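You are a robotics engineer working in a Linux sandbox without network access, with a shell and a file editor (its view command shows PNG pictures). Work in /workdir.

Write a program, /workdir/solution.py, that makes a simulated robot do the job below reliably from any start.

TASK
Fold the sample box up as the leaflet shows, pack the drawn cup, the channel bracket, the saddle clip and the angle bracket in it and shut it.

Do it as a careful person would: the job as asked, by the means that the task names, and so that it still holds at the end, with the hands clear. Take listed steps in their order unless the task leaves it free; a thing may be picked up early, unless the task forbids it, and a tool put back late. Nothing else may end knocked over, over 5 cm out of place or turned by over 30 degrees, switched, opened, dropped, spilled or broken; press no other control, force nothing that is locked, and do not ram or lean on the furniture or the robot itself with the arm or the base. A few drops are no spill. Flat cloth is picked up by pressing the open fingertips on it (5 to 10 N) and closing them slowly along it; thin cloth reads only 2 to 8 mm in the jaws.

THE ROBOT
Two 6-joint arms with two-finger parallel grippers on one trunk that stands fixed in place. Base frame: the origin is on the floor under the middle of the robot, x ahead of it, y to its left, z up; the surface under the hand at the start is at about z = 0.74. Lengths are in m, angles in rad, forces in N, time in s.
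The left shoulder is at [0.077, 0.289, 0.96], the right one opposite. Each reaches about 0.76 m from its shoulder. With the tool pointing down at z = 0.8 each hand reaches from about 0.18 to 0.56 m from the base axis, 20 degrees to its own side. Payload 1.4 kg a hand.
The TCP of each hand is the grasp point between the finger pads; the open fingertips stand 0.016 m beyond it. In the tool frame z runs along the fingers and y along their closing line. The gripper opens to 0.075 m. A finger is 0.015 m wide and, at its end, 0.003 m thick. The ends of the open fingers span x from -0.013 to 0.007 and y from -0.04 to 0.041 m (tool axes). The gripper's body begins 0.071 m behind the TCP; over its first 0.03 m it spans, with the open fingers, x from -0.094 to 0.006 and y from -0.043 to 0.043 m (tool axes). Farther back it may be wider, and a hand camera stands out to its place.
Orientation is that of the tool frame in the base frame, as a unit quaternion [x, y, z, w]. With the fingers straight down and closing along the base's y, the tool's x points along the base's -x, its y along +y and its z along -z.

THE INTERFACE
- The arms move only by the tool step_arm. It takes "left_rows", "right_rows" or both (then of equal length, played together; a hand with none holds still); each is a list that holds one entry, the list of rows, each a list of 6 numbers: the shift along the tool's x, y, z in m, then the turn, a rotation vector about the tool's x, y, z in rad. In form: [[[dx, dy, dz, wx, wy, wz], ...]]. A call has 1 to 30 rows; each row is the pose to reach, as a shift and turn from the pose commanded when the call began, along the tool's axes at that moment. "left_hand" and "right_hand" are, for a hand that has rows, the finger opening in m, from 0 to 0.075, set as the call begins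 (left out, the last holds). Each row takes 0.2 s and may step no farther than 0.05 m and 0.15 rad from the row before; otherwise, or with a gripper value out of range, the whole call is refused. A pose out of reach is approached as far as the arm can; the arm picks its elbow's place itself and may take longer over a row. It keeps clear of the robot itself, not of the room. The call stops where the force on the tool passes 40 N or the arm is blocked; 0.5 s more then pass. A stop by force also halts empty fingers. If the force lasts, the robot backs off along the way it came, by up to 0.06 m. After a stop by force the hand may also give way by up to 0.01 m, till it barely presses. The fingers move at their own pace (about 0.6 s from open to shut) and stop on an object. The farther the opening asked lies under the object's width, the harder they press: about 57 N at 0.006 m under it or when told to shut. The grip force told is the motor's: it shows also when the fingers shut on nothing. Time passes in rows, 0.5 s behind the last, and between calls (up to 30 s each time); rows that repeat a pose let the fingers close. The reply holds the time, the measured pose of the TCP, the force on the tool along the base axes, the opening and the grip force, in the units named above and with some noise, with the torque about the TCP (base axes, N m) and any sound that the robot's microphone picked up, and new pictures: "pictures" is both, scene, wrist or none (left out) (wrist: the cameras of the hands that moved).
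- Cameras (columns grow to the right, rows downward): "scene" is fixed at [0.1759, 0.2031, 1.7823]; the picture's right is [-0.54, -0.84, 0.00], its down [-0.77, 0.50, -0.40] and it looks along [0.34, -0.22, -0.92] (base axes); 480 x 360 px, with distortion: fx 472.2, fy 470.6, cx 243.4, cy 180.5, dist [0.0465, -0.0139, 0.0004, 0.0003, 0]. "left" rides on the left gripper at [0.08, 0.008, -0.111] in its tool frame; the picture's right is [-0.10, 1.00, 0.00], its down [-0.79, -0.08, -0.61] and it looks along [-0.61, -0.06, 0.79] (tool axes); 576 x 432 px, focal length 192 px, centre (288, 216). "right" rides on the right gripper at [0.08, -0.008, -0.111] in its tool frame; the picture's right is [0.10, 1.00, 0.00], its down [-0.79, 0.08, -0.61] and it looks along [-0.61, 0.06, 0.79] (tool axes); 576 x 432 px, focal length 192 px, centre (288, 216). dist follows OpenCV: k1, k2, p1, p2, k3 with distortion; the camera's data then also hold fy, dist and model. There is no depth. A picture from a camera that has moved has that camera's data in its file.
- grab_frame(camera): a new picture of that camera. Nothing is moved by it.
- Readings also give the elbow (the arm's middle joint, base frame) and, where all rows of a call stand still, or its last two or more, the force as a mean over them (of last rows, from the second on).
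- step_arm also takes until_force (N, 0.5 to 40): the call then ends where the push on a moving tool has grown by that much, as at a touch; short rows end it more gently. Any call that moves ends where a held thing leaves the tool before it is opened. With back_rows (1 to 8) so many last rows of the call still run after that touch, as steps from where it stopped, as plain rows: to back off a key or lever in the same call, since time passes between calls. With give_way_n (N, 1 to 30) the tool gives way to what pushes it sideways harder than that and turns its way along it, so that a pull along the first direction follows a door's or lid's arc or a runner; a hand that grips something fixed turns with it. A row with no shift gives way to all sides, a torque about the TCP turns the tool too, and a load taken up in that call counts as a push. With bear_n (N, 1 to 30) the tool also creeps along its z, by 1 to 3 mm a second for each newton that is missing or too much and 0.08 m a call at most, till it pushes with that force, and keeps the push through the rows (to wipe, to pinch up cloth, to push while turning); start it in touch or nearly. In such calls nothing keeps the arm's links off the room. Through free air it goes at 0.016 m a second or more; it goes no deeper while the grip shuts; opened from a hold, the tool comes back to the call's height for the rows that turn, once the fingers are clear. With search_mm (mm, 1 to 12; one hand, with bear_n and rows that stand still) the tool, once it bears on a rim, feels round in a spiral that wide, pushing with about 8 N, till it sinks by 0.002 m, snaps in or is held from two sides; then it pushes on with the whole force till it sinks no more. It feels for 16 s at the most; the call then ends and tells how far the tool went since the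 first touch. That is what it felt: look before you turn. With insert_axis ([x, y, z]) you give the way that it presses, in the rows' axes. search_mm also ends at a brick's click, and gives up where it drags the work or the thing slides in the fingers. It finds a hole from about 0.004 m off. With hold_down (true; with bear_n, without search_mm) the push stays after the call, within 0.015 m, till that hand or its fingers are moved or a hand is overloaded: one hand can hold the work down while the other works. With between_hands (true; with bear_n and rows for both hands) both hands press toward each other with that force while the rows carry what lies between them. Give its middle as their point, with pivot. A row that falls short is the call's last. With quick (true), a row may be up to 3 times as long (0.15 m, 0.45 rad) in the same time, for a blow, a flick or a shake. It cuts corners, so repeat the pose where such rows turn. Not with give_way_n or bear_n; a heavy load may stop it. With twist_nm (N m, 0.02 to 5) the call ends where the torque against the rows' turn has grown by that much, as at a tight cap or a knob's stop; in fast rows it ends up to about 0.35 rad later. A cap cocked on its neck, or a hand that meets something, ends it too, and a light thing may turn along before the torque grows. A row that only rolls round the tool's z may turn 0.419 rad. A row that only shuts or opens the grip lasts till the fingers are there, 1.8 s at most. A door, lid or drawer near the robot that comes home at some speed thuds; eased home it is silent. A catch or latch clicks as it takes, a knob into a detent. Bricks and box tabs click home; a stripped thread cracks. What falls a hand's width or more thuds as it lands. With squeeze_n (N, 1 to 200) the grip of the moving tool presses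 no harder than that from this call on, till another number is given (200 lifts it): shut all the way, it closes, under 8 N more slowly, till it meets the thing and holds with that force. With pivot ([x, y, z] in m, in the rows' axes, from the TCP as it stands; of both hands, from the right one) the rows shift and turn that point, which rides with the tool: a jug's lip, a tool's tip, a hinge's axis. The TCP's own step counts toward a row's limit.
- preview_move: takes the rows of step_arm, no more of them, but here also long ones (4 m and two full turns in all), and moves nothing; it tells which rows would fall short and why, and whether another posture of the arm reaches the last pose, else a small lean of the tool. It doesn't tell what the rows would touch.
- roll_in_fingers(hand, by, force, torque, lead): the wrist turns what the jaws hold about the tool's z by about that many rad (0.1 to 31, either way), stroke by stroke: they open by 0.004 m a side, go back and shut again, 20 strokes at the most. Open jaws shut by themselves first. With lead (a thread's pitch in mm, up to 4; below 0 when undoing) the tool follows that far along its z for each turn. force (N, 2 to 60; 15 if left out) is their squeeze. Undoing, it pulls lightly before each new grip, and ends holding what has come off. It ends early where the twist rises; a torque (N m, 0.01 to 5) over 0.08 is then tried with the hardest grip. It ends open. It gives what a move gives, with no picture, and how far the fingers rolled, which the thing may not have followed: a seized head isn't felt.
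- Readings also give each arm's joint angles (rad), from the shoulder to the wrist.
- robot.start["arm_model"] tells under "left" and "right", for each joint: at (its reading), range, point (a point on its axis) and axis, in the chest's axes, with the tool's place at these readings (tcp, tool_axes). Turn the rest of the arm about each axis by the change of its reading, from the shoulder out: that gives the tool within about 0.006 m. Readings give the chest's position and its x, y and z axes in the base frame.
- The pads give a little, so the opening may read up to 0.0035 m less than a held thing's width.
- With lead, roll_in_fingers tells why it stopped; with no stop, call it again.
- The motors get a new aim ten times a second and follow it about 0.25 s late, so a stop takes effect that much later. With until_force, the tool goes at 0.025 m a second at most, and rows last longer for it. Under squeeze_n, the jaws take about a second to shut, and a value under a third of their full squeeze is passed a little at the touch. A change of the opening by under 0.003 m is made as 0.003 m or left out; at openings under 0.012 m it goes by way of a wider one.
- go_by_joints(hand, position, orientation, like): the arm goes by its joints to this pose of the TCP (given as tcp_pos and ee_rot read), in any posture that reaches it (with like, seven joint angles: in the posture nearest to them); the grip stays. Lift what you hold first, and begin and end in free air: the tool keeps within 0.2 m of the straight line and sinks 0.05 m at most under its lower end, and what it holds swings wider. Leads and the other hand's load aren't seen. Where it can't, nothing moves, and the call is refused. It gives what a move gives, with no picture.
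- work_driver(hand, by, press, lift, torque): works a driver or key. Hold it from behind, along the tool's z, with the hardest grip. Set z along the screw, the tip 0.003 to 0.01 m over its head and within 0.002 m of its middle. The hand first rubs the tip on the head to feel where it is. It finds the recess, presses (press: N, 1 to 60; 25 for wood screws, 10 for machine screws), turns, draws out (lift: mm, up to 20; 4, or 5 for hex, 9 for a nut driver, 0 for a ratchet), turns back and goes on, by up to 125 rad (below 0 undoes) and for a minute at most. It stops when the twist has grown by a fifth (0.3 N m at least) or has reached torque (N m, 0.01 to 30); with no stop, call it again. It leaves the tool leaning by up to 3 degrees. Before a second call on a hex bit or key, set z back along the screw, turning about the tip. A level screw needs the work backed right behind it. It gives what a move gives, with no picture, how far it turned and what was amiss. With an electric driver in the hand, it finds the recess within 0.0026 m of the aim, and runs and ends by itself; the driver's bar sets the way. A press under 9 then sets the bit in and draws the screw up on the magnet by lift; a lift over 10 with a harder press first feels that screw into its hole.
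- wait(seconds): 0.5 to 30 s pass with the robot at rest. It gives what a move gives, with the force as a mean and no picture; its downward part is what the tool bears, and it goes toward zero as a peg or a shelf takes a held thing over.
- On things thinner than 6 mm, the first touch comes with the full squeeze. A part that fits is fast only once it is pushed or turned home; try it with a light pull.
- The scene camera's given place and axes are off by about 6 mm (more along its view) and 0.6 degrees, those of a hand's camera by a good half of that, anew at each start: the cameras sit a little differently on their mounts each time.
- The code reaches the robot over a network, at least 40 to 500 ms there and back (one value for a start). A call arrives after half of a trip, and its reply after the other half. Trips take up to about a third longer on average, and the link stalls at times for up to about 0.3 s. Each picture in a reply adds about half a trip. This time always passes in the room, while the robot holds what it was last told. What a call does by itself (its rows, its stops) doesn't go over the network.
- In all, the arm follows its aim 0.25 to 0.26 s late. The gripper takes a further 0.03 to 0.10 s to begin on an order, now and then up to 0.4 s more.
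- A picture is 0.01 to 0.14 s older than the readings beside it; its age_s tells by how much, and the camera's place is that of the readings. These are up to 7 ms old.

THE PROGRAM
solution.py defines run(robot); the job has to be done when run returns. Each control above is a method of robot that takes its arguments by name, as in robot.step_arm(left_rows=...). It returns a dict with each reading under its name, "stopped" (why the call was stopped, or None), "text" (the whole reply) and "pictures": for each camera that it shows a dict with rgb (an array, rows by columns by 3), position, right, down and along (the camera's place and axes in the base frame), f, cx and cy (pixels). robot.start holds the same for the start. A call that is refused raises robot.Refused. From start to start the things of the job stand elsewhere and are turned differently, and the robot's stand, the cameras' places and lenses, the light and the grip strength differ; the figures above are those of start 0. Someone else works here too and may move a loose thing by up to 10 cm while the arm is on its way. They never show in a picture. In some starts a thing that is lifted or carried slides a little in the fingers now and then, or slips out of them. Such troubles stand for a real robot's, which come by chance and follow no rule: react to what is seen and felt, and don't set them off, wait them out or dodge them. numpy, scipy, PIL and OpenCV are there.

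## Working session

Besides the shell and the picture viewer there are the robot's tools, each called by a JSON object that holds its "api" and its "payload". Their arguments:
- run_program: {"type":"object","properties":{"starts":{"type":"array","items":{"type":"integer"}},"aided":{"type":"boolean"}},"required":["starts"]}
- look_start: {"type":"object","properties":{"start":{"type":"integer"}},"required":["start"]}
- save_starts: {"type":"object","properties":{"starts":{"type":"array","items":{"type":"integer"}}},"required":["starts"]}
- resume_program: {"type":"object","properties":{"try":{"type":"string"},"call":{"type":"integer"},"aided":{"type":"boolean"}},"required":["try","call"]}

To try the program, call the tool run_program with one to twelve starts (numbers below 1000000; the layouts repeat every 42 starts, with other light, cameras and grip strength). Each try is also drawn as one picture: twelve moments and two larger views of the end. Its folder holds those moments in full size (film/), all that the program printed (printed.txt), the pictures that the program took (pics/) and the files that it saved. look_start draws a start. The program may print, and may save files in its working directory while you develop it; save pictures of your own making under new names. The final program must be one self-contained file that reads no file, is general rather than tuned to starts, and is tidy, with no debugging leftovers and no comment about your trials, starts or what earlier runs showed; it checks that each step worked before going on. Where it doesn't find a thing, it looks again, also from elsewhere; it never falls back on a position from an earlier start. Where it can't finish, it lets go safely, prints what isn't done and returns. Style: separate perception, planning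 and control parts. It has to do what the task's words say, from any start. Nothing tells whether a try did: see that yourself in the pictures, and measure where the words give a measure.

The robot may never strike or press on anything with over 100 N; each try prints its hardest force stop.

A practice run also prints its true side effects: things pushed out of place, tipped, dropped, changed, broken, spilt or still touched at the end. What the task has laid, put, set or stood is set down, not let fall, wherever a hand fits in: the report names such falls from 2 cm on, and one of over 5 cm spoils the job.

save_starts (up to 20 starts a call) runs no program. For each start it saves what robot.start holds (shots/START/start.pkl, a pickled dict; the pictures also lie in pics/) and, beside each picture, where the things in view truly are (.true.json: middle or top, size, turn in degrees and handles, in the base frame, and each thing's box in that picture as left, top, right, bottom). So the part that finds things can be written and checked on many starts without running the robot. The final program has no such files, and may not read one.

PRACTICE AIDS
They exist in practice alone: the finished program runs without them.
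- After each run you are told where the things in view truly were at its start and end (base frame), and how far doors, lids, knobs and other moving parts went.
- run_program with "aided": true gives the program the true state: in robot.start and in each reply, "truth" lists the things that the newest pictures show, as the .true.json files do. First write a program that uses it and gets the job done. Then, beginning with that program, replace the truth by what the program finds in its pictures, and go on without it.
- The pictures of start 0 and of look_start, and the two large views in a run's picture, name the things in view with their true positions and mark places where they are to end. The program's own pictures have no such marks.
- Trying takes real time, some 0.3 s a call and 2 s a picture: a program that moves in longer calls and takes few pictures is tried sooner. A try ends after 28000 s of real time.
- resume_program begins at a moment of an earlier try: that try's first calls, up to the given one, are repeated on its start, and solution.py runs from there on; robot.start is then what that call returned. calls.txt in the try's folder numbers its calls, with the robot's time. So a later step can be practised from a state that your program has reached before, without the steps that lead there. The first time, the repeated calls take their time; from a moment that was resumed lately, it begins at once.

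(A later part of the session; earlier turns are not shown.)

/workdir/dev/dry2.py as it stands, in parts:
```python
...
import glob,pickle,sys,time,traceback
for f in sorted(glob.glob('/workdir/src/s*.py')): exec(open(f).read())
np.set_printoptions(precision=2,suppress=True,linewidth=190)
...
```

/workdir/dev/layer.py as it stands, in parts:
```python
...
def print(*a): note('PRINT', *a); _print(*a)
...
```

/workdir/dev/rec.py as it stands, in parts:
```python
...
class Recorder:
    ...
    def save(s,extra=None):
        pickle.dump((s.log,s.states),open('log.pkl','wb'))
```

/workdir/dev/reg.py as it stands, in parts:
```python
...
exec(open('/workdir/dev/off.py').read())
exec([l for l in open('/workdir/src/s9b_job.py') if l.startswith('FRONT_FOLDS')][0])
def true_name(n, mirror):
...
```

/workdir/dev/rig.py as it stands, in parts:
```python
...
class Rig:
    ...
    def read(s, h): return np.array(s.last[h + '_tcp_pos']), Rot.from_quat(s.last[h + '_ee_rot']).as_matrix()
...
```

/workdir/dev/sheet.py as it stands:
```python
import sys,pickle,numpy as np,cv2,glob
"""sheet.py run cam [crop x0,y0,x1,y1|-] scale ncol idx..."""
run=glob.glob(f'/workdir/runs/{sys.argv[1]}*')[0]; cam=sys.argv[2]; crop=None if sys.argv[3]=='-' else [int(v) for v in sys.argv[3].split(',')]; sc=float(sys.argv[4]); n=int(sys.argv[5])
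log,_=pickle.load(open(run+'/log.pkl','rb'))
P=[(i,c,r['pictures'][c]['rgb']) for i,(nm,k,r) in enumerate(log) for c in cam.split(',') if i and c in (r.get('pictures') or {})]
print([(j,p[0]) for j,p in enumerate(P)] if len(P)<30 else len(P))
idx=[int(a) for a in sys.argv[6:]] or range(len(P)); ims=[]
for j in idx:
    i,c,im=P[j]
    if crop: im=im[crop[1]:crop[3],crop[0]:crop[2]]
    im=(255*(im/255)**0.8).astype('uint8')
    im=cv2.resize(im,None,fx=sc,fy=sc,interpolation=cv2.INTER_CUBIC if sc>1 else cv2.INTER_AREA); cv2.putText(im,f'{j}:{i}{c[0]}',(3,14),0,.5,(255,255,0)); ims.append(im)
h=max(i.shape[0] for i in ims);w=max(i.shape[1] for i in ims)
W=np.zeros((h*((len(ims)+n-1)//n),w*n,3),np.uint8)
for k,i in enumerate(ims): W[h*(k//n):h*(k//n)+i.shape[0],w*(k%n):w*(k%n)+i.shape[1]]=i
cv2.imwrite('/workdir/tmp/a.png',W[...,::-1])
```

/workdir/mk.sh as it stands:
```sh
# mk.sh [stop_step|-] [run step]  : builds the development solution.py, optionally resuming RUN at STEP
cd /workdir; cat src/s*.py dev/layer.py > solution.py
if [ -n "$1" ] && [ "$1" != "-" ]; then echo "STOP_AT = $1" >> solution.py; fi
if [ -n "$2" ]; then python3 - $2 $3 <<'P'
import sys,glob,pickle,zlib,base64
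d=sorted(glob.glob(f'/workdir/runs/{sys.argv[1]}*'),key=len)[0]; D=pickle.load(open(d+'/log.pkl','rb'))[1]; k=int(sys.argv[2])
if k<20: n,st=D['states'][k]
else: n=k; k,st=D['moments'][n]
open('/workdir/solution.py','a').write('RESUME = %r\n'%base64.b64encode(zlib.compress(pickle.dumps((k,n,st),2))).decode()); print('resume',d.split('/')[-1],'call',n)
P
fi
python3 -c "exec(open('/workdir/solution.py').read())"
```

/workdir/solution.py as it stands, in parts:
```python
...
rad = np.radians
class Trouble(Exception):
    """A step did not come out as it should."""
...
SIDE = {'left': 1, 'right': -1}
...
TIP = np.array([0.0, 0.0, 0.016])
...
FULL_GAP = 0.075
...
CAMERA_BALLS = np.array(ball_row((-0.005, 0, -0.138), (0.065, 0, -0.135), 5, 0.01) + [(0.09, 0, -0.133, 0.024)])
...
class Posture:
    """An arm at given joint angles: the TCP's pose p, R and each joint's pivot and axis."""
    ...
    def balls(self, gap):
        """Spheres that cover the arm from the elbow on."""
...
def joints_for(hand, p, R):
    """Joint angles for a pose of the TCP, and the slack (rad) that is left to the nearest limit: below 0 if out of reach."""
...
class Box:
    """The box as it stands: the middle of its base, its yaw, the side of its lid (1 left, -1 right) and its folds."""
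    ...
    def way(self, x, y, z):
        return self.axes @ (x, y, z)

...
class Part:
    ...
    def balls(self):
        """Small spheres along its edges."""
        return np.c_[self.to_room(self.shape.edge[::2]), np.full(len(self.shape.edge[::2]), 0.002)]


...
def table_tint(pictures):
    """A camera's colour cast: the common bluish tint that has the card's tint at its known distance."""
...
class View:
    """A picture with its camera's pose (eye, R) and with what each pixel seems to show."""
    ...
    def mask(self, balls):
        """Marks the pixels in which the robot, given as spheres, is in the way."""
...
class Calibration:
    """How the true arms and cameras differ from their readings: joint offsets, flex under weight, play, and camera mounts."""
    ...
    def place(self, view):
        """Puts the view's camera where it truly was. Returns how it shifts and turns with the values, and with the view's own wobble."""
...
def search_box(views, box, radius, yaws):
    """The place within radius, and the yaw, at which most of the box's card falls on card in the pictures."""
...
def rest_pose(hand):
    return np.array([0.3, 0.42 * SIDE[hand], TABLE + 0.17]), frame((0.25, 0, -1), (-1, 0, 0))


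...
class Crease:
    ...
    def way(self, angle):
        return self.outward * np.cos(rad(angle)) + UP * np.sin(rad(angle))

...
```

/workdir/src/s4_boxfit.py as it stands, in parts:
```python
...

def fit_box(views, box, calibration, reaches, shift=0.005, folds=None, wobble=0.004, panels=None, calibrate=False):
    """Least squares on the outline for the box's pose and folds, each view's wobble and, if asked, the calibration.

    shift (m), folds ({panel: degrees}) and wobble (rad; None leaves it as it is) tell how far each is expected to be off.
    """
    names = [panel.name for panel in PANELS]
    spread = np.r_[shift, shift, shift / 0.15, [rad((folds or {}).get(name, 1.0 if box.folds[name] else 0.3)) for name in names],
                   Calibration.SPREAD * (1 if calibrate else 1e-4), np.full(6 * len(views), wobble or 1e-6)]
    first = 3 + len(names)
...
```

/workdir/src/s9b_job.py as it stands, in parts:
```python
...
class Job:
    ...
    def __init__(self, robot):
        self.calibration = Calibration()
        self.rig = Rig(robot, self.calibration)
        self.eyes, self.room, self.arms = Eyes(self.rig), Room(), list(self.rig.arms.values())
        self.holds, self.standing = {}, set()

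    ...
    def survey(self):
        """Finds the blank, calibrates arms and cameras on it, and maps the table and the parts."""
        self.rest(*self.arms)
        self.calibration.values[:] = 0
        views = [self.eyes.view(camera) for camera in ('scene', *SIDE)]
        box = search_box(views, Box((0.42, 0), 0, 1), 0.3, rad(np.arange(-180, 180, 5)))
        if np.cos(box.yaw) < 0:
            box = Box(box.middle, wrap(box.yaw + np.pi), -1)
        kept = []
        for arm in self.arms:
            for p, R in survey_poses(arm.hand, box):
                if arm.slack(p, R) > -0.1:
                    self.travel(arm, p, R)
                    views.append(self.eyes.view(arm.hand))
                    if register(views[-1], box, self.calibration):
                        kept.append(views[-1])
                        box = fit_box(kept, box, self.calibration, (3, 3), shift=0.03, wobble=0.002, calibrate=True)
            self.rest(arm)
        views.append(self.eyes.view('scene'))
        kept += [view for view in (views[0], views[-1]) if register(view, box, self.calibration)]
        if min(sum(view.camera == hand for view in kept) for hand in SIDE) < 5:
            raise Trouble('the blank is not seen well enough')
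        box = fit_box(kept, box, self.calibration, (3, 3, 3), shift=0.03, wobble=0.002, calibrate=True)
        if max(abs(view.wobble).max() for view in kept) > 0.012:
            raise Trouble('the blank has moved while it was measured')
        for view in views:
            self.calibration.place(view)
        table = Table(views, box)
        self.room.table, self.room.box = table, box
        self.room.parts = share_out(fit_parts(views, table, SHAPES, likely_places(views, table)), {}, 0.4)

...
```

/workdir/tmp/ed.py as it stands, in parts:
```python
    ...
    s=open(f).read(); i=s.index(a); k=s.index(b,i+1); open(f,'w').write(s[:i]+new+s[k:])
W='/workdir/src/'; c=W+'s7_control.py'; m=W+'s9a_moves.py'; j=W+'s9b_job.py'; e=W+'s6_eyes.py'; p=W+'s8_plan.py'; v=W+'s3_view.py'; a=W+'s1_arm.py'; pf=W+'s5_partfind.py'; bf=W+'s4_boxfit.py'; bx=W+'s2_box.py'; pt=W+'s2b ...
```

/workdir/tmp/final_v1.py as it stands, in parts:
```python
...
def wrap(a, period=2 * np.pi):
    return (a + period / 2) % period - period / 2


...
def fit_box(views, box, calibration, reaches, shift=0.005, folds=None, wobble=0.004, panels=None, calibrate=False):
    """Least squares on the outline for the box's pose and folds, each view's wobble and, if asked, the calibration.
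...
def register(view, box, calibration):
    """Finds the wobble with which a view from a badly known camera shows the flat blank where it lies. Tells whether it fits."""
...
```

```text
truly, at the start (base frame, m): sample box middle [0.472, -0.077, 0.741], turned -18.0 degrees; drawn cup middle [0.428, -0.442, 0.749], turned -33.0 degrees; sample box inside top [0.472, -0.075, 0.743], turned -18.0 degrees; channel bracket middle [0.628, -0.35, 0.749], turned 3.0 degrees; saddle clip middle [0.452, 0.358, 0.749], turned -109.0 degrees; angle bracket middle [0.552, 0.378, 0.749], turned 41.0 degrees; sample box inner wall middle [0.42, -0.233, 0.741], turned to -0.0 degrees (shut 90.0, open 0.0); sample box wall top middle [0.429, -0.206, 0.741], turned to -0.0 degrees (shut 90.0, open 0.0); sample box left front ear middle [0.332, -0.144, 0.741], turned to -0.0 degrees (shut 90.0, open 0.0); sample box front wall middle [0.438, -0.179, 0.741], turned to -0.0 degrees (shut 90.0, open 0.0); sample box left side middle [0.365, -0.042, 0.741], turned to -0.0 degrees (shut 90.0, open 0.0); sample box right front ear middle [0.544, -0.214, 0.741], turned to -0.0 degrees (shut 90.0, open 0.0); sample box right side middle [0.578, -0.112, 0.741], turned to 0.0 degrees (shut 90.0, open 0.0); sample box left back ear middle [0.399, 0.06, 0.741], turned to 0.0 degrees (shut 90.0, open 0.0); sample box back wall middle [0.505, 0.025, 0.741], turned to -0.0 degrees (shut 90.0, open 0.0); sample box right back ear middle [0.611, -0.011, 0.741], turned to 0.0 degrees (shut 90.0, open 0.0)
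truly, at the end (base frame, m): sample box middle [0.387, -0.022, 0.741], turned 1.0 degrees; sample box inside top [0.387, -0.02, 0.743], turned 1.0 degrees; channel bracket middle [0.353, -0.045, 0.752], turned 126.0 degrees; sample box wall top middle [0.388, -0.1, 0.792], turned to 93.5 degrees (shut 90.0, open 0.0); sample box front wall middle [0.388, -0.103, 0.767], turned to 89.5 degrees (shut 90.0, open 0.0); sample box inner wall middle [0.388, -0.096, 0.767], turned to 85.7 degrees (shut 90.0, open 0.0); sample box lid flap middle [0.388, -0.092, 0.768], turned to 86.3 degrees (shut 90.0, open 0.0); sample box left back ear middle [0.328, 0.056, 0.767], turned to 90.0 degrees (shut 90.0, open 0.0); sample box back wall middle [0.386, 0.061, 0.767], turned to 87.6 degrees (shut 90.0, open 0.0); sample box left side middle [0.3, -0.022, 0.767], turned to 89.7 degrees (shut 90.0, open 0.0); sample box left lid wing middle [0.305, -0.018, 0.771], turned to 90.7 degrees (shut 90.0, open 0.0); sample box lid middle [0.387, -0.015, 0.791], turned to 93.5 degrees (shut 90.0, open 0.0)
truly, parts that move: sample box inner wall turns from 90 (shut) to 0 (open) degrees: -0 at the start, -0 to 112 on the way, 85.7 at the end; sample box wall top turns from 90 (shut) to 0 (open) degrees: -0 at the start, -0.2 to 98 on the way, 93.5 at the end; sample box left front ear turns from 90 (shut) to 0 (open) degrees: -0 at the start, -42.4 to 152.8 on the way, 89.6 at the end; sample box front wall turns from 90 (shut) to 0 (open) degrees: -0 at the start, -0.2 to 90.6 on the way, 89.5 at the end; sample box left side turns from 90 (shut) to 0 (open) degrees: -0 at the start, -0 to 150.3 on the way, 89.7 at the end; sample box right front ear turns from 90 (shut) to 0 (open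) degrees: -0 at the start, -21.7 to 151.8 on the way, 89.6 at the end; sample box right side turns from 90 (shut) to 0 (open) degrees: 0 at the start, 0 to 144.2 on the way, 89.7 at the end; sample box left back ear turns from 90 (shut) to 0 (open) degrees: 0 at the start, -42.3 to 161.7 on the way, 90 at the end
Trying to fold up the sides: the box has slipped
The box is folded, packed and shut.

start 302476: the program ran to its end; ended at 1554 s after 926 calls; force stops 0; side effects: none; picture: runs/072_start302476/film.png
truly, at the start (base frame, m): sample box middle [0.419, 0.065, 0.741], turned -25.0 degrees; drawn cup middle [0.351, -0.236, 0.749], turned 148.0 degrees; sample box inside top [0.419, 0.067, 0.743], turned -25.0 degrees; channel bracket middle [0.503, -0.23, 0.749], turned 105.0 degrees; saddle clip middle [0.328, 0.301, 0.749], turned -67.0 degrees; angle bracket middle [0.323, 0.437, 0.749], turned -61.0 degrees; sample box inner wall middle [0.349, -0.084, 0.741], turned to -0.0 degrees (shut 90.0, open 0.0); sample box wall top middle [0.361, -0.058, 0.741], turned to -0.0 degrees (shut 90.0, open 0.0); sample box front wall middle [0.374, -0.032, 0.741], turned to -0.0 degrees (shut 90.0, open 0.0); sample box left front ear middle [0.272, 0.015, 0.741], turned to -0.0 degrees (shut 90.0, open 0.0); sample box right front ear middle [0.475, -0.079, 0.741], turned to -0.0 degrees (shut 90.0, open 0.0); sample box left side middle [0.317, 0.113, 0.741], turned to 0.0 degrees (shut 90.0, open 0.0); sample box left back ear middle [0.362, 0.209, 0.741], turned to 0.0 degrees (shut 90.0, open 0.0); sample box right side middle [0.52, 0.018, 0.741], turned to 0.0 degrees (shut 90.0, open 0.0); sample box left lid wing middle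 [0.416, 0.301, 0.741], turned to 0.0 degrees (shut 90.0, open 0.0); sample box back wall middle [0.464, 0.163, 0.741], turned to -0.0 degrees (shut 90.0, open 0.0)
truly, at the end (base frame, m): sample box middle [0.379, -0.021, 0.741], turned 0.0 degrees; channel bracket middle [0.346, -0.041, 0.752], turned 124.0 degrees; sample box wall top middle [0.379, -0.099, 0.792], turned to 93.7 degrees (shut 90.0, open 0.0); sample box front wall middle [0.379, -0.103, 0.767], turned to 89.5 degrees (shut 90.0, open 0.0); sample box inner wall middle [0.379, -0.095, 0.767], turned to 85.4 degrees (shut 90.0, open 0.0); sample box lid flap middle [0.379, -0.091, 0.767], turned to 85.7 degrees (shut 90.0, open 0.0); sample box left back ear middle [0.321, 0.058, 0.767], turned to 90.0 degrees (shut 90.0, open 0.0); sample box back wall middle [0.379, 0.062, 0.767], turned to 87.7 degrees (shut 90.0, open 0.0); sample box left side middle [0.292, -0.021, 0.767], turned to 89.7 degrees (shut 90.0, open 0.0); sample box left lid wing middle [0.297, -0.016, 0.77], turned to 90.7 degrees (shut 90.0, open 0.0); sample box lid middle [0.379, -0.014, 0.79], turned to 94.0 degrees (shut 90.0, open 0.0)
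truly, parts that move: sample box inner wall turns from 90 (shut) to 0 (open) degrees: -0 at the start, -0.6 to 109.9 on the way, 85.4 at the end; sample box wall top turns from 90 (shut) to 0 (open) degrees: -0 at the start, -0.2 to 98.2 on the way, 93.7 at the end; sample box front wall turns from 90 (shut) to 0 (open) degrees: -0 at the start, -0.2 to 90.6 on the way, 89.5 at the end; sample box left front ear turns from 90 (shut) to 0 (open) degrees: -0 at the start, -34.5 to 152.1 on the way, 89.6 at the end; sample box right front ear turns from 90 (shut) to 0 (open) degrees: -0 at the start, -29 to 151.6 on the way, 89.6 at the end; sample box left side turns from 90 (shut) to 0 (open) degrees: 0 at the start, 0 to 148.4 on the way, 89.7 at the end; sample box left back ear turns from 90 (shut) to 0 (open) degrees: 0 at the start, -34.4 to 160.9 on the way, 90 at the end; sample box right side turns from 90 (shut) to 0 (open) degrees: 0 at the start, 0 to 147.2 on the way, 89.7 at the end
The box is folded, packed and shut.

start 565936: the program ran to its end; ended at 1486 s after 867 calls; force stops 0; side effects: none; picture: runs/072_start565936/film.png
truly, at the start (base frame, m): sample box middle [0.46, -0.116, 0.741], turned 28.0 degrees; drawn cup middle [0.624, -0.319, 0.749], turned 50.0 degrees; sample box inside top [0.46, -0.114, 0.743], turned 28.0 degrees; channel bracket middle [0.279, -0.19, 0.749], turned -119.0 degrees; saddle clip middle [0.253, 0.303, 0.749], turned -2.0 degrees; angle bracket middle [0.495, 0.208, 0.749], turned 72.0 degrees; sample box lid flap middle [0.316, 0.155, 0.741], turned to 0.0 degrees (shut 90.0, open 0.0); sample box lid middle [0.362, 0.069, 0.741], turned to 0.0 degrees (shut 90.0, open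 0.0); sample box left lid wing middle [0.271, 0.024, 0.741], turned to 0.0 degrees (shut 90.0, open 0.0); sample box left side middle [0.361, -0.169, 0.741], turned to 0.0 degrees (shut 90.0, open 0.0); sample box right lid wing middle [0.45, 0.119, 0.741], turned to 0.0 degrees (shut 90.0, open 0.0); sample box left front ear middle [0.412, -0.263, 0.741], turned to -0.0 degrees (shut 90.0, open 0.0); sample box back wall middle [0.41, -0.021, 0.741], turned to -0.0 degrees (shut 90.0, open 0.0); sample box left back ear middle [0.311, -0.074, 0.741], turned to 0.0 degrees (shut 90.0, open 0.0); sample box front wall middle [0.511, -0.211, 0.741], turned to -0.0 degrees (shut 90.0, open 0.0); sample box right back ear middle [0.509, 0.031, 0.741], turned to 0.0 degrees (shut 90.0, open 0.0)
truly, at the end (base frame, m): sample box middle [0.383, -0.021, 0.741], turned -1.0 degrees; channel bracket middle [0.349, -0.043, 0.752], turned -61.0 degrees; sample box wall top middle [0.382, -0.099, 0.792], turned to 93.7 degrees (shut 90.0, open 0.0); sample box front wall middle [0.382, -0.103, 0.767], turned to 89.5 degrees (shut 90.0, open 0.0); sample box inner wall middle [0.382, -0.096, 0.767], turned to 85.5 degrees (shut 90.0, open 0.0); sample box lid flap middle [0.382, -0.091, 0.769], turned to 86.4 degrees (shut 90.0, open 0.0); sample box left back ear middle [0.327, 0.058, 0.767], turned to 90.0 degrees (shut 90.0, open 0.0); sample box back wall middle [0.385, 0.062, 0.767], turned to 87.6 degrees (shut 90.0, open 0.0); sample box left side middle [0.297, -0.019, 0.767], turned to 89.7 degrees (shut 90.0, open 0.0); sample box left lid wing middle [0.302, -0.015, 0.771], turned to 90.5 degrees (shut 90.0, open 0.0); sample box lid middle [0.383, -0.014, 0.791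], turned to 93.3 degrees (shut 90.0, open 0.0)
truly, parts that move: sample box lid flap turns from 90 (shut) to 0 (open) degrees: 0 at the start, 0 to 114.8 on the way, 86.4 at the end; sample box lid turns from 90 (shut) to 0 (open) degrees: 0 at the start, -1.3 to 93.3 on the way, 93.3 at the end; sample box left lid wing turns from 90 (shut) to 0 (open) degrees: 0 at the start, 0 to 168.2 on the way, 90.5 at the end; sample box left side turns from 90 (shut) to 0 (open) degrees: 0 at the start, 0 to 146.8 on the way, 89.7 at the end; sample box right lid wing turns from 90 (shut) to 0 (open) degrees: 0 at the start, 0 to 171.6 on the way, 99.1 at the end; sample box left front ear turns from 90 (shut) to 0 (open) degrees: -0 at the start, -27.9 to 151.9 on the way, 89.6 at the end; sample box back wall turns from 90 (shut) to 0 (open) degrees: -0 at the start, -1.4 to 90.5 on the way, 87.6 at the end; sample box left back ear turns from 90 (shut) to 0 (open) degrees: 0 at the start, -27.9 to 161.4 on the way, 90 at the end
The box is folded, packed and shut.
```

```bash
cd /workdir; python3 tmp/sheet.py 072
```

```text
(no output)
```

View /workdir/tmp/in072.png

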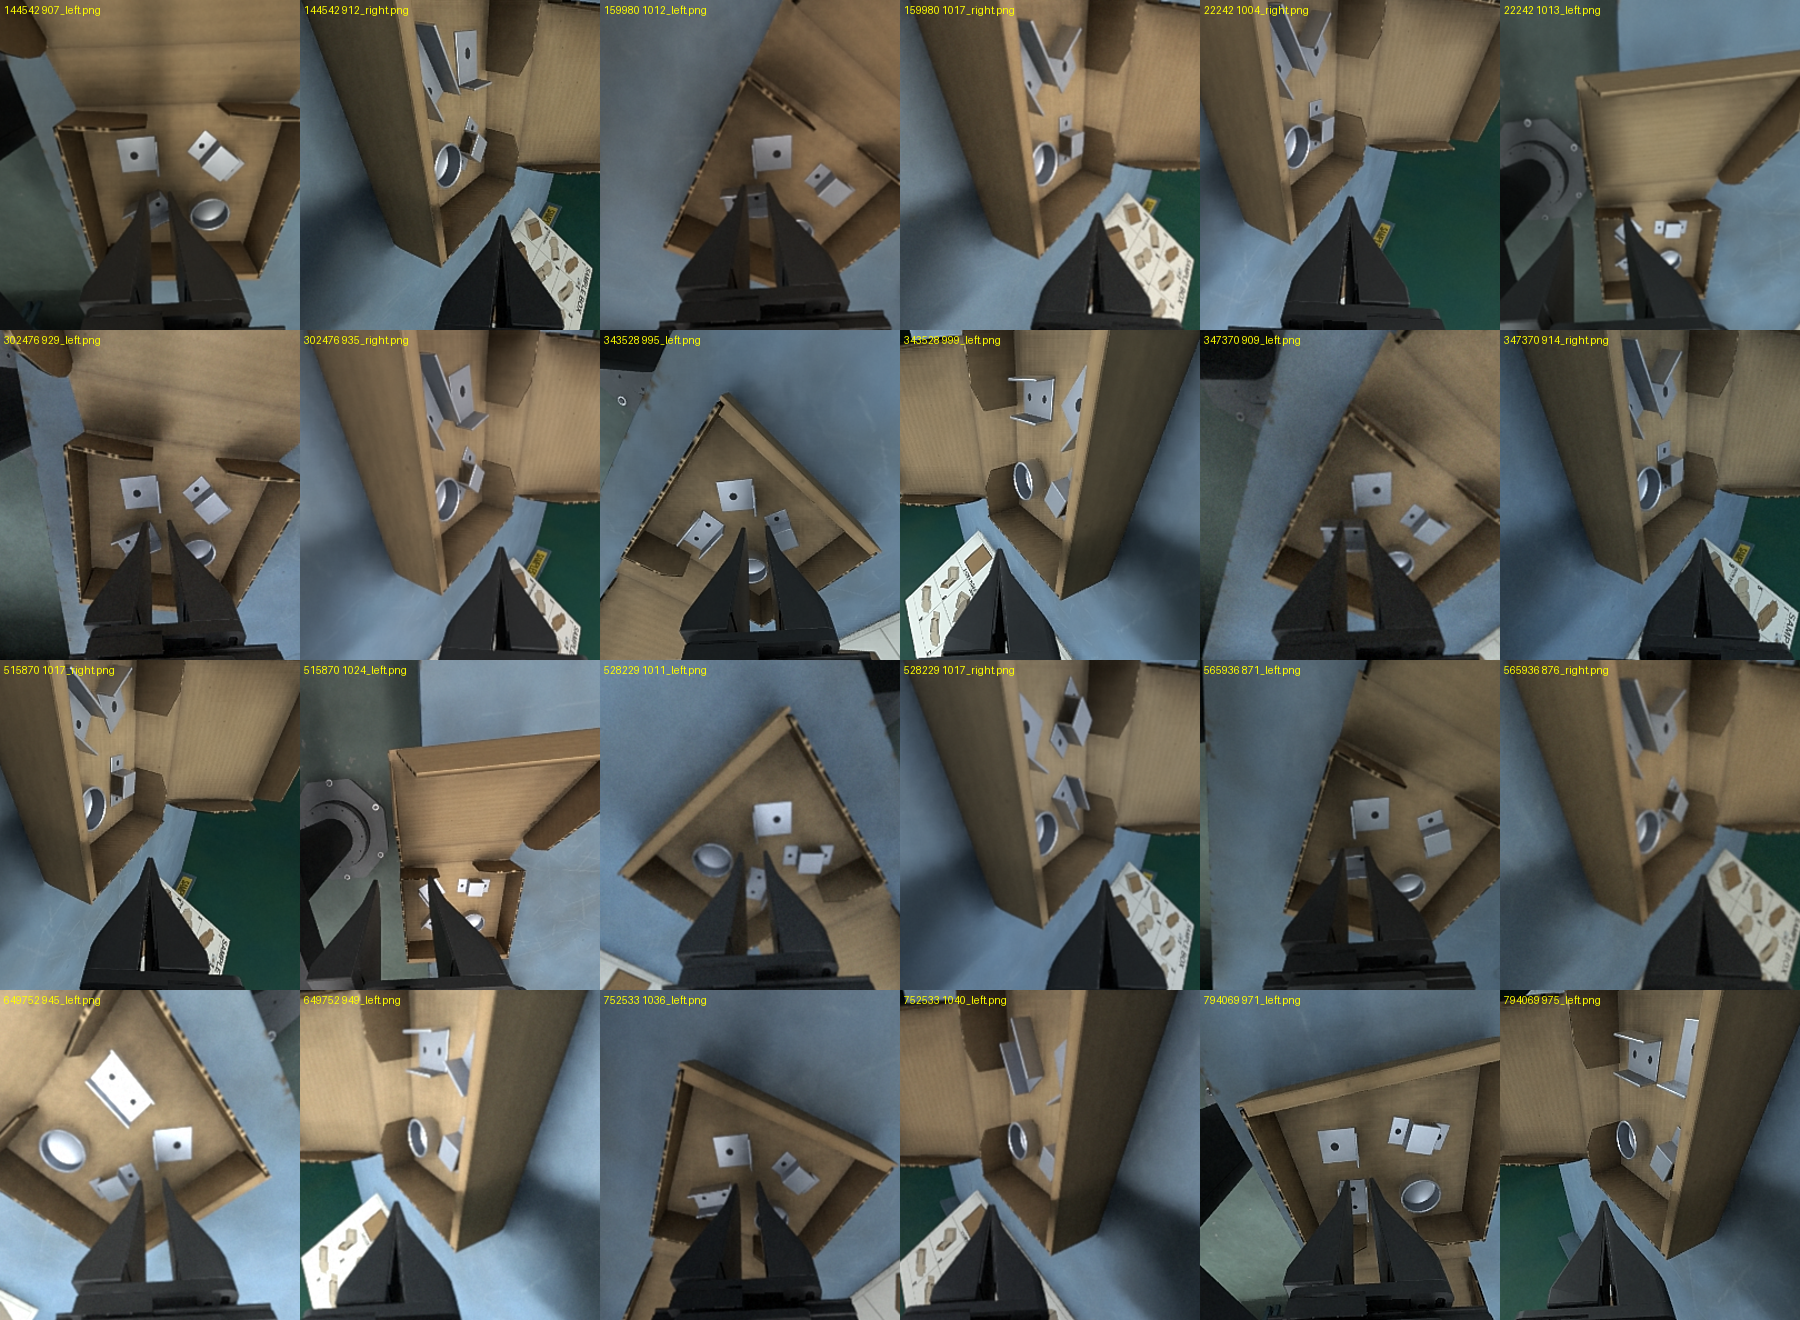

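View /workdir/tmp/shut072.png

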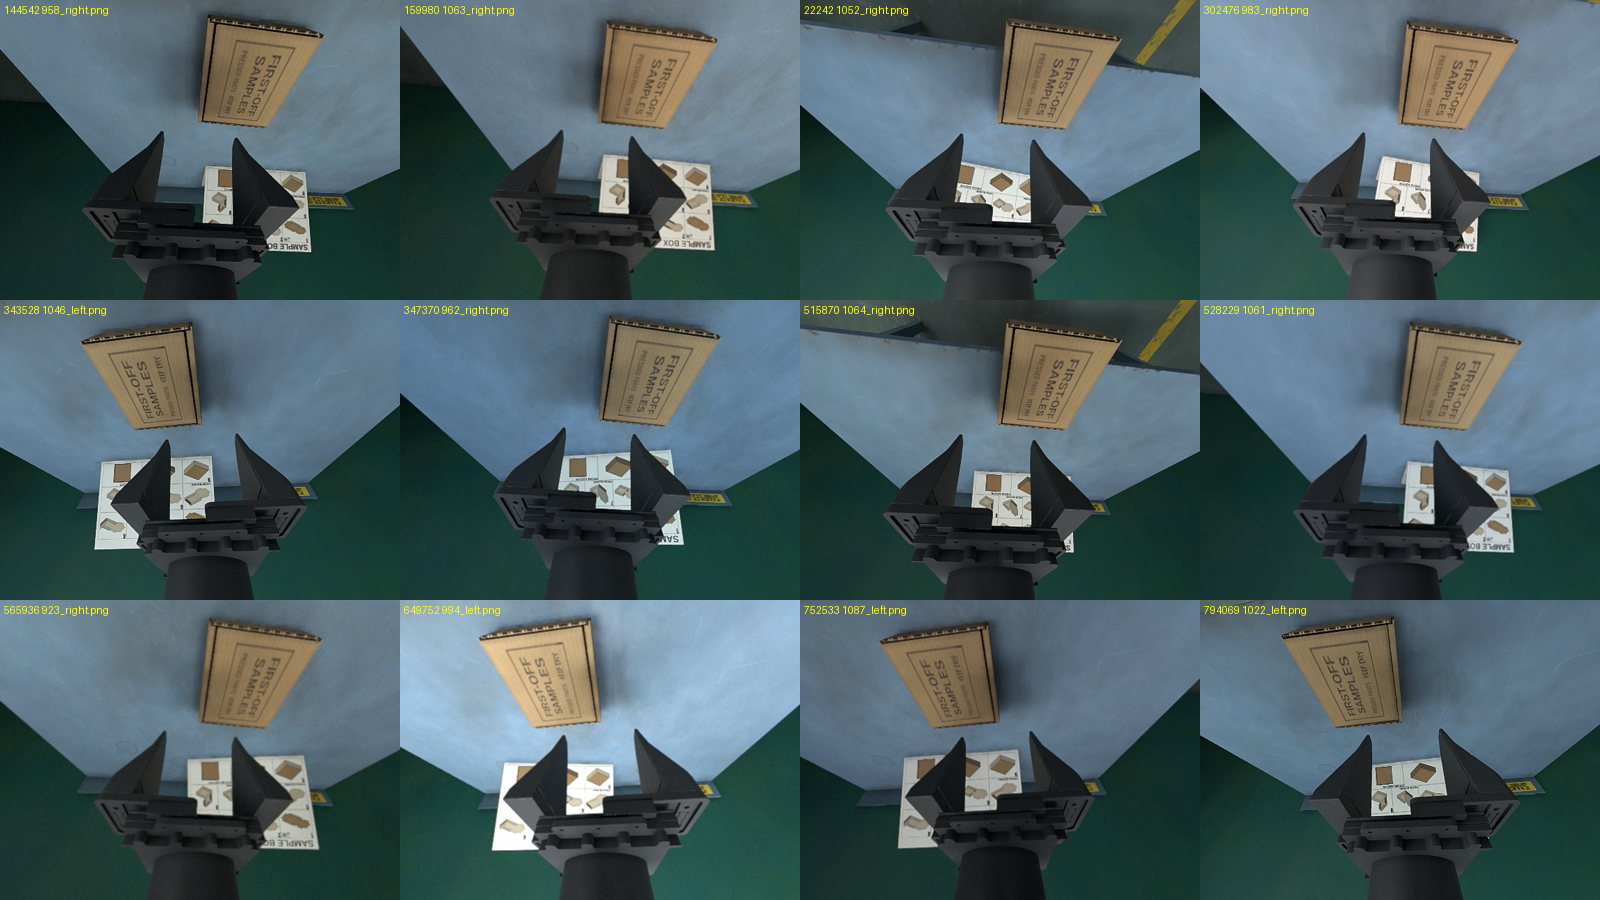

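```bash
cd /workdir; python3 - <<'P'
import glob
from PIL import Image, ImageDraw
fs=sorted(glob.glob('runs/072_start752533/pics/*.png'),key=lambda f:int(f.split('/')[-1].split('_')[0]))[:26]
print([f.split('/')[-1] for f in fs])
im=Image.new('RGB',(6*240,5*180))
for i,f in enumerate(fs):
    p=Image.open(f).convert('RGB').resize((240,180)); ImageDraw.Draw(p).text((4,4),f.split('/')[-1],fill='yellow'); im.paste(p,(i%6*240,i//6*180))
im.save('tmp/s.png')
P
cat runs/072_start752533/pics/$(ls runs/072_start752533/pics | grep json | sed -n 3p) | head -c 700; sh mk.sh 1; echo "MAX_TRIES=1" >> solution.py
```

```text
['000_scene.png', '000_left.png', '000_right.png', '007_scene.png', '009_left.png', '011_right.png', '015_left.png', '019_left.png', '023_left.png', '027_left.png', '031_left.png', '035_left.png', '040_left.png', '044_left.png', '048_left.png', '054_right.png', '058_right.png', '062_right.png', '066_right.png', '070_right.png', '074_right.png', '078_right.png', '081_right.png', '085_right.png', '089_scene.png', '098_scene.png']
{"position": [0.014, 0.6845, 1.4671], "right": [-0.8304, -0.5571, 0.0], "down": [-0.3919, 0.5842, -0.7108], "along": [0.396, -0.5902, -0.7034], "f": 464.3, "cx": 243.4, "cy": 180.5, "fy": 462.8, "dist": [0.0465, -0.0139, 0.0004, 0.0003, 0], "model": "radial", "age_s": 0.077}
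```

View /workdir/tmp/s.png

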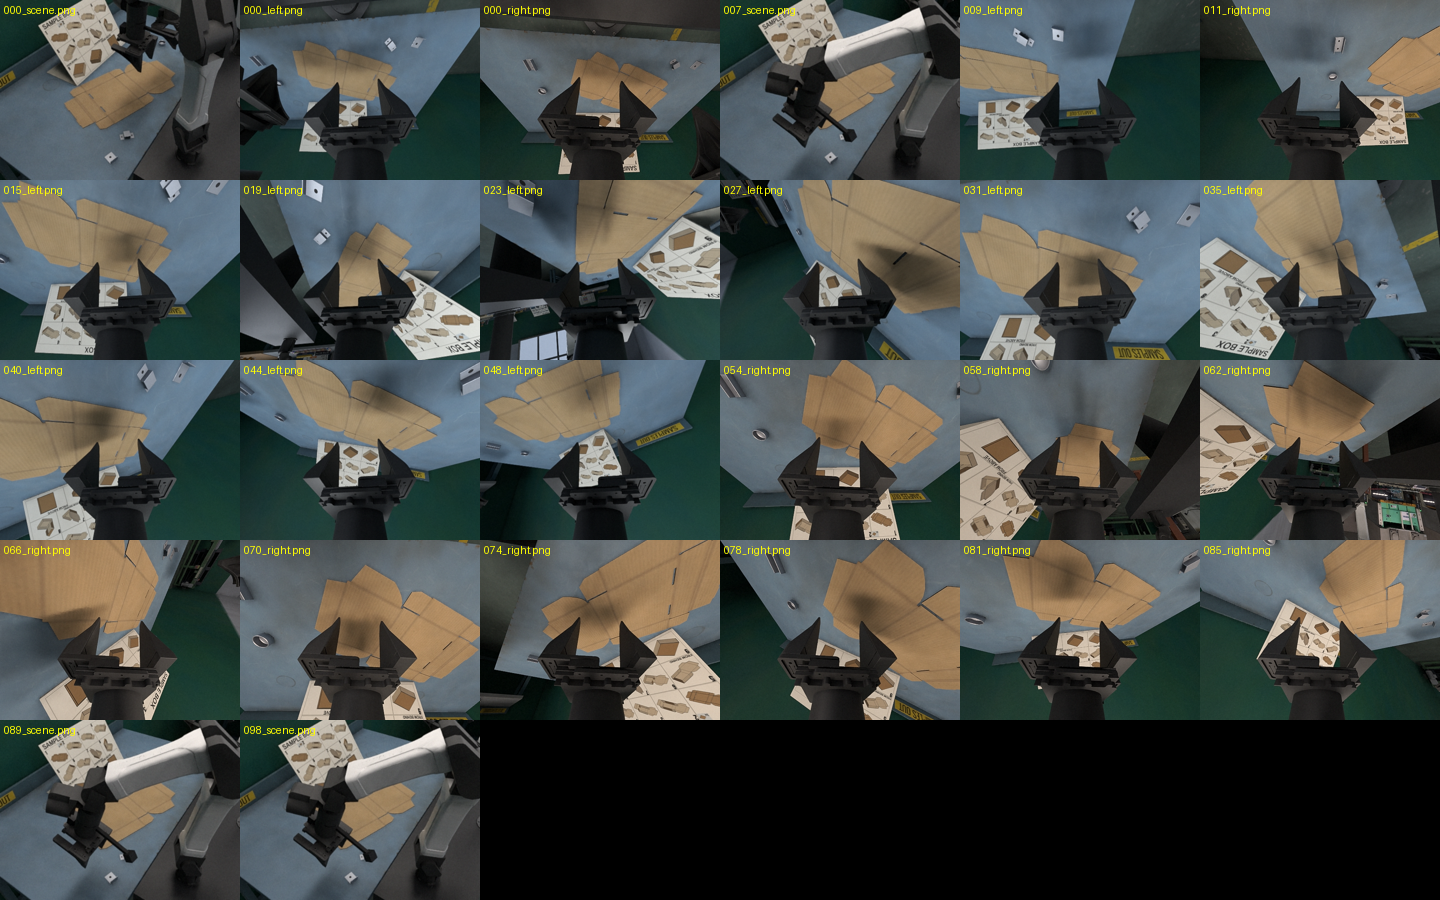

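```bash
cd /workdir; cp tmp/final_v1.py solution.py; cat > tmp/first.py <<'P'
import glob,json,sys
from PIL import Image
exec(open(sys.argv[1]).read())
def load(f):
    s=json.load(open(f[:-3]+'json')); s['rgb']=np.array(Image.open(f).convert('RGB')); return s
def views_of(d):
    fs=sorted(glob.glob(d+'/pics/*.png'),key=lambda f:int(f.split('/')[-1].split('_')[0]))
    cam=lambda f:f.split('_')[-1][:-4]
    start={cam(f):load(f) for f in fs[:3]}
    return fs,cam,start
def mk(f,cam,start,rest=True):
    c=cam(f); s=load(f); tint=table_tint([start[c]['rgb'],s['rgb']])
    q=joints_for(c,rest_pose(c)[0]-rest_pose(c)[1]@TIP,rest_pose(c)[1])[0] if c!='scene' else None
    v=View(c,s,tint,*((q,np.zeros(6)) if q is not None else ()))
    Calibration().place(v)
    v.mask(np.vstack([Posture(h,joints_for(h,rest_pose(h)[0]-rest_pose(h)[1]@TIP,rest_pose(h)[1])[0]).balls(FULL_GAP)[:-len(CAMERA_BALLS) if h==c else None] for h in SIDE]))
    return v
if __name__=='__main__':
    d='/workdir/runs/072_start752533'; fs,cam,start=views_of(d)
    for i in [k for k,f in enumerate(fs[:75]) if k>2 and cam(f)=='scene' and cam(fs[k+1])=='left' and cam(fs[k+2])=='right']:
        V=[mk(f,cam,start) for f in fs[i:i+3]]
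        for name,vs in (('all',V),('scene',V[:1]),('hands',V[1:])):
            b=search_box(vs,Box((0.42,0),0,1),0.3,rad(np.arange(-180,180,5))); print(fs[i][-13:],name,b.middle.round(3),round(np.degrees(b.yaw)))
P
python3 tmp/first.py tmp/final_v1.py
```

```text
007_scene.png all [0.4   0.112 0.74 ] 165
007_scene.png scene [0.448 0.124 0.74 ] 160
007_scene.png hands [ 0.352 -0.02   0.74 ] -20
098_scene.png all [0.4   0.116 0.74 ] 165
098_scene.png scene [0.448 0.124 0.74 ] 160
098_scene.png hands [ 0.348 -0.02   0.74 ] -20
178_scene.png all [0.424 0.108 0.74 ] 160
178_scene.png scene [0.448 0.124 0.74 ] 160
178_scene.png hands [ 0.352 -0.02   0.74 ] -20
```

```bash
cd /workdir; cat > tmp/first2.py <<'P'
import glob,json,sys,pickle
from PIL import Image
exec(open('/workdir/tmp/final_v1.py').read())
LOG=pickle.load(open('/workdir/runs/069_start22/log.pkl','rb'))[0]; MOUNT={}
for n,kw,r in LOG:
    for c,s in r['pictures'].items():
        if c in SIDE and c+'_tcp_pos' in last and c not in MOUNT:
            R=Rotation.from_quat(last[c+'_ee_rot']).as_matrix(); MOUNT[c]=(R.T@(np.array(s['position'])-last[c+'_tcp_pos']),R.T@np.column_stack([s['right'],s['down'],s['along']]))
    last={**globals().get('last',{}),**r}
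def load(f):
    s=json.load(open(f[:-3]+'json')); s['rgb']=np.array(Image.open(f).convert('RGB')); return s
cam=lambda f:f.split('_')[-1][:-4]
QR={h:joints_for(h,rest_pose(h)[0]-rest_pose(h)[1]@TIP,rest_pose(h)[1])[0] for h in SIDE}
def views_of(d):
    fs=sorted(glob.glob(d+'/pics/*.png'),key=lambda f:int(f.split('/')[-1].split('_')[0]))
    end=[k for k,f in enumerate(fs) if cam(f)=='scene'][2]
    samples={cam(f):[load(f)['rgb']] for f in fs[:3]}; V=[]
    for f in fs[3:end+1]:
        c=cam(f); s=load(f); samples[c]=(samples[c]+[s['rgb']])[:4]; Q=dict(QR)
        if c in SIDE:
            R=Rotation.from_matrix(np.column_stack([s['right'],s['down'],s['along']])@MOUNT[c][1].T).as_matrix(); Q[c]=joints_for(c,s['position']-R@MOUNT[c][0],R)[0]
        v=View(c,s,table_tint(samples[c]),*((Q[c],np.zeros(6)) if c in SIDE else ())); Calibration().place(v)
        v.mask(np.vstack([Posture(h,Q[h]).balls(FULL_GAP)[:-len(CAMERA_BALLS) if h==c else None] for h in SIDE])); V.append(v)
    return V
def reset(V):
    for v in V: v.wobble=np.zeros(6); Calibration().place(v)
def coarse(V):
    b=search_box(V,Box((0.42,0),0,1),0.3,rad(np.arange(-180,180,5)))
    return Box(b.middle,wrap(b.yaw+np.pi),-1) if np.cos(b.yaw)<0 else b
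def rest_of(V,box):
    cal=Calibration(); kept=[]
    for v in V[3:-1]:
        cal.place(v)
        if register(v,box,cal): kept.append(v); box=fit_box(kept,box,cal,(3,3),shift=0.03,wobble=0.002,calibrate=True)
    kept+=[v for v in (V[0],V[-1]) if register(v,box,cal)]
    if kept: box=fit_box(kept,box,cal,(3,3,3),shift=0.03,wobble=0.002,calibrate=True)
    return box,[sum(v.camera==h for v in kept) for h in ('left','right','scene')],max([abs(v.wobble).max() for v in kept]+[0])
if __name__=='__main__':
  for d in sorted(glob.glob('/workdir/runs/07[12]_start*'))[int(sys.argv[1])::2]:
    V=views_of(d); out=[]
    for name,vs in (('first',V[:3]),('all',V)):
        reset(V); b0=coarse(vs); b,k,w=rest_of(V,b0); out.append((name,b0,b,k,w))
    ref=max(out,key=lambda o:sum(o[3]))[2]
    print(d.split('start')[1].ljust(7),' | '.join(f"{n} off {1000*np.linalg.norm(b0.middle-ref.middle):3.0f}mm {np.degrees(b0.yaw-ref.yaw):3.0f}d m{b0.mirror*ref.mirror} kept {k} w{w*1000:.0f} end {1000*np.linalg.norm(b.middle-ref.middle):.0f}" for n,b0,b,k,w in out),flush=True)
P
export OMP_NUM_THREADS=1; (python3 tmp/first2.py 0 > tmp/f0.txt 2>&1 &  python3 tmp/first2.py 1 > tmp/f1.txt 2>&1; wait); cat tmp/f0.txt tmp/f1.txt
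```

```text
220042  first off  24mm   4d m1 kept [9, 9, 2] w4 end 0 | all off  31mm  -1d m1 kept [9, 9, 2] w4 end 0
355780  first off  23mm   1d m1 kept [9, 9, 2] w4 end 0 | all off  26mm   1d m1 kept [9, 9, 2] w4 end 0
497616  first off  10mm  -4d m1 kept [9, 9, 2] w3 end 0 | all off   8mm   1d m1 kept [9, 9, 2] w3 end 0
733697  first off  17mm  -3d m1 kept [9, 9, 2] w3 end 0 | all off  15mm  -3d m1 kept [9, 9, 2] w3 end 0
861468  first off   8mm  -1d m1 kept [9, 9, 2] w5 end 0 | all off  17mm  -1d m1 kept [9, 9, 2] w5 end 0
901553  first off  18mm  -4d m1 kept [9, 9, 2] w4 end 0 | all off  27mm   1d m1 kept [9, 9, 2] w4 end 0
144542  first off  35mm  -4d m1 kept [9, 9, 2] w3 end 0 | all off  51mm  -4d m1 kept [9, 9, 2] w3 end 0
22242   first off  36mm  -2d m1 kept [9, 9, 2] w4 end 0 | all off  36mm  -2d m1 kept [9, 9, 2] w4 end 0
343528  first off  11mm  -1d m1 kept [9, 9, 2] w3 end 0 | all off  19mm  -1d m1 kept [9, 9, 2] w3 end 0
515870  first off  24mm  -6d m1 kept [9, 9, 2] w3 end 0 | all off  34mm  -6d m1 kept [9, 9, 2] w3 end 0
565936  first off   9mm   2d m1 kept [9, 9, 2] w3 end 0 | all off  12mm   2d m1 kept [9, 9, 2] w3 end 0
752533  first off  65mm   7d m1 kept [4, 9, 2] w4 end 2 | all off  26mm   2d m1 kept [9, 9, 2] w4 end 0
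346933  first off  11mm   3d m1 kept [9, 9, 2] w4 end 0 | all off   8mm  -2d m1 kept [9, 9, 2] w4 end 0
44131   first off  38mm  -2d m1 kept [9, 8, 2] w4 end 0 | all off  21mm   3d m1 kept [9, 8, 2] w4 end 0
645012  first off  24mm  -2d m1 kept [9, 8, 2] w4 end 0 | all off  19mm  -2d m1 kept [9, 8, 2] w4 end 0
75574   first off   9mm   3d m1 kept [9, 9, 2] w4 end 0 | all off  19mm  -2d m1 kept [9, 9, 2] w4 end 0
897337  first off  17mm  -1d m1 kept [9, 8, 2] w3 end 0 | all off  19mm  -1d m1 kept [9, 8, 2] w3 end 0
954409  first off  19mm   1d m1 kept [9, 9, 2] w4 end 0 | all off  22mm   1d m1 kept [9, 9, 2] w4 end 0
159980  first off  19mm   4d m1 kept [9, 8, 2] w3 end 0 | all off  11mm  -1d m1 kept [9, 8, 2] w3 end 0
302476  first off  16mm   0d m1 kept [9, 8, 2] w3 end 0 | all off  18mm   5d m1 kept [9, 8, 2] w3 end 0
347370  first off  28mm  -5d m1 kept [9, 9, 2] w3 end 0 | all off  26mm   0d m1 kept [9, 9, 2] w3 end 0
528229  first off  19mm  -3d m1 kept [9, 8, 2] w3 end 0 | all off   7mm   2d m1 kept [9, 8, 2] w3 end 0
649752  first off  13mm   1d m1 kept [9, 9, 2] w3 end 0 | all off  13mm   1d m1 kept [9, 9, 2] w3 end 0
794069  first off  15mm  -3d m1 kept [9, 9, 2] w4 end 0 | all off  24mm  -3d m1 kept [9, 9, 2] w4 end 0
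```

```bash
cd /workdir; python3 - <<'P'
def sub(f,a,b):
    f='/workdir/src/'+f; s=open(f).read(); assert s.count(a)==1,(f,a,s.count(a)); open(f,'w').write(s.replace(a,b))
sub('s9b_job.py',"""        box = search_box(views, Box((0.42, 0), 0, 1), 0.3, rad(np.arange(-180, 180, 5)))
        if np.cos(box.yaw) < 0:
            box = Box(box.middle, wrap(box.yaw + np.pi), -1)
        kept = []
""","""        box = search_blank(views + self.spare_views, self.calibration)
        kept, self.spare_views = [], []
""")
sub('s9b_job.py',"""< 5:
            raise Trouble('the blank is not seen well enough')""","""< 5:
            # From so many sides, they give the next attempt a better first guess.
            self.spare_views = views
            raise Trouble('the blank is not seen well enough')""")
sub('s9b_job.py',"self.holds, self.standing = {}, set()","self.holds, self.standing, self.spare_views = {}, set(), []")
sub('s4_boxfit.py',"def fit_box(",'''def search_blank(views, calibration):
    """Roughly where the flat blank lies, anywhere before the robot and turned any way."""
    for view in views:
        view.wobble = np.zeros(6)
        calibration.place(view)
    box = search_box(views, Box((0.42, 0), 0, 1), 0.3, rad(np.arange(-180, 180, 5)))
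    return Box(box.middle, wrap(box.yaw + np.pi), -1) if np.cos(box.yaw) < 0 else box


def fit_box(''')
P
sed -i "s/# From so many sides, they give the next attempt a better first guess./# Views from so many sides give the next attempt a better first guess./" src/s9b_job.py
cat src/s*.py | diff tmp/final_v1.py -; sh mk.sh 1; echo "MAX_TRIES=5" >> solution.py
```

```text
641a642,650
> def search_blank(views, calibration):
>     """Roughly where the flat blank lies, anywhere before the robot and turned any way."""
>     for view in views:
>         view.wobble = np.zeros(6)
>         calibration.place(view)
>     box = search_box(views, Box((0.42, 0), 0, 1), 0.3, rad(np.arange(-180, 180, 5)))
>     return Box(box.middle, wrap(box.yaw + np.pi), -1) if np.cos(box.yaw) < 0 else box
> 
> 
1832c1841
<         self.holds, self.standing = {}, set()
---
>         self.holds, self.standing, self.spare_views = {}, set(), []
1952,1955c1961,1962
<         box = search_box(views, Box((0.42, 0), 0, 1), 0.3, rad(np.arange(-180, 180, 5)))
<         if np.cos(box.yaw) < 0:
<             box = Box(box.middle, wrap(box.yaw + np.pi), -1)
<         kept = []
---
>         box = search_blank(views + self.spare_views, self.calibration)
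>         kept, self.spare_views = [], []
1967a1975,1976
>             # Views from so many sides give the next attempt a better first guess.
>             self.spare_views = views
```

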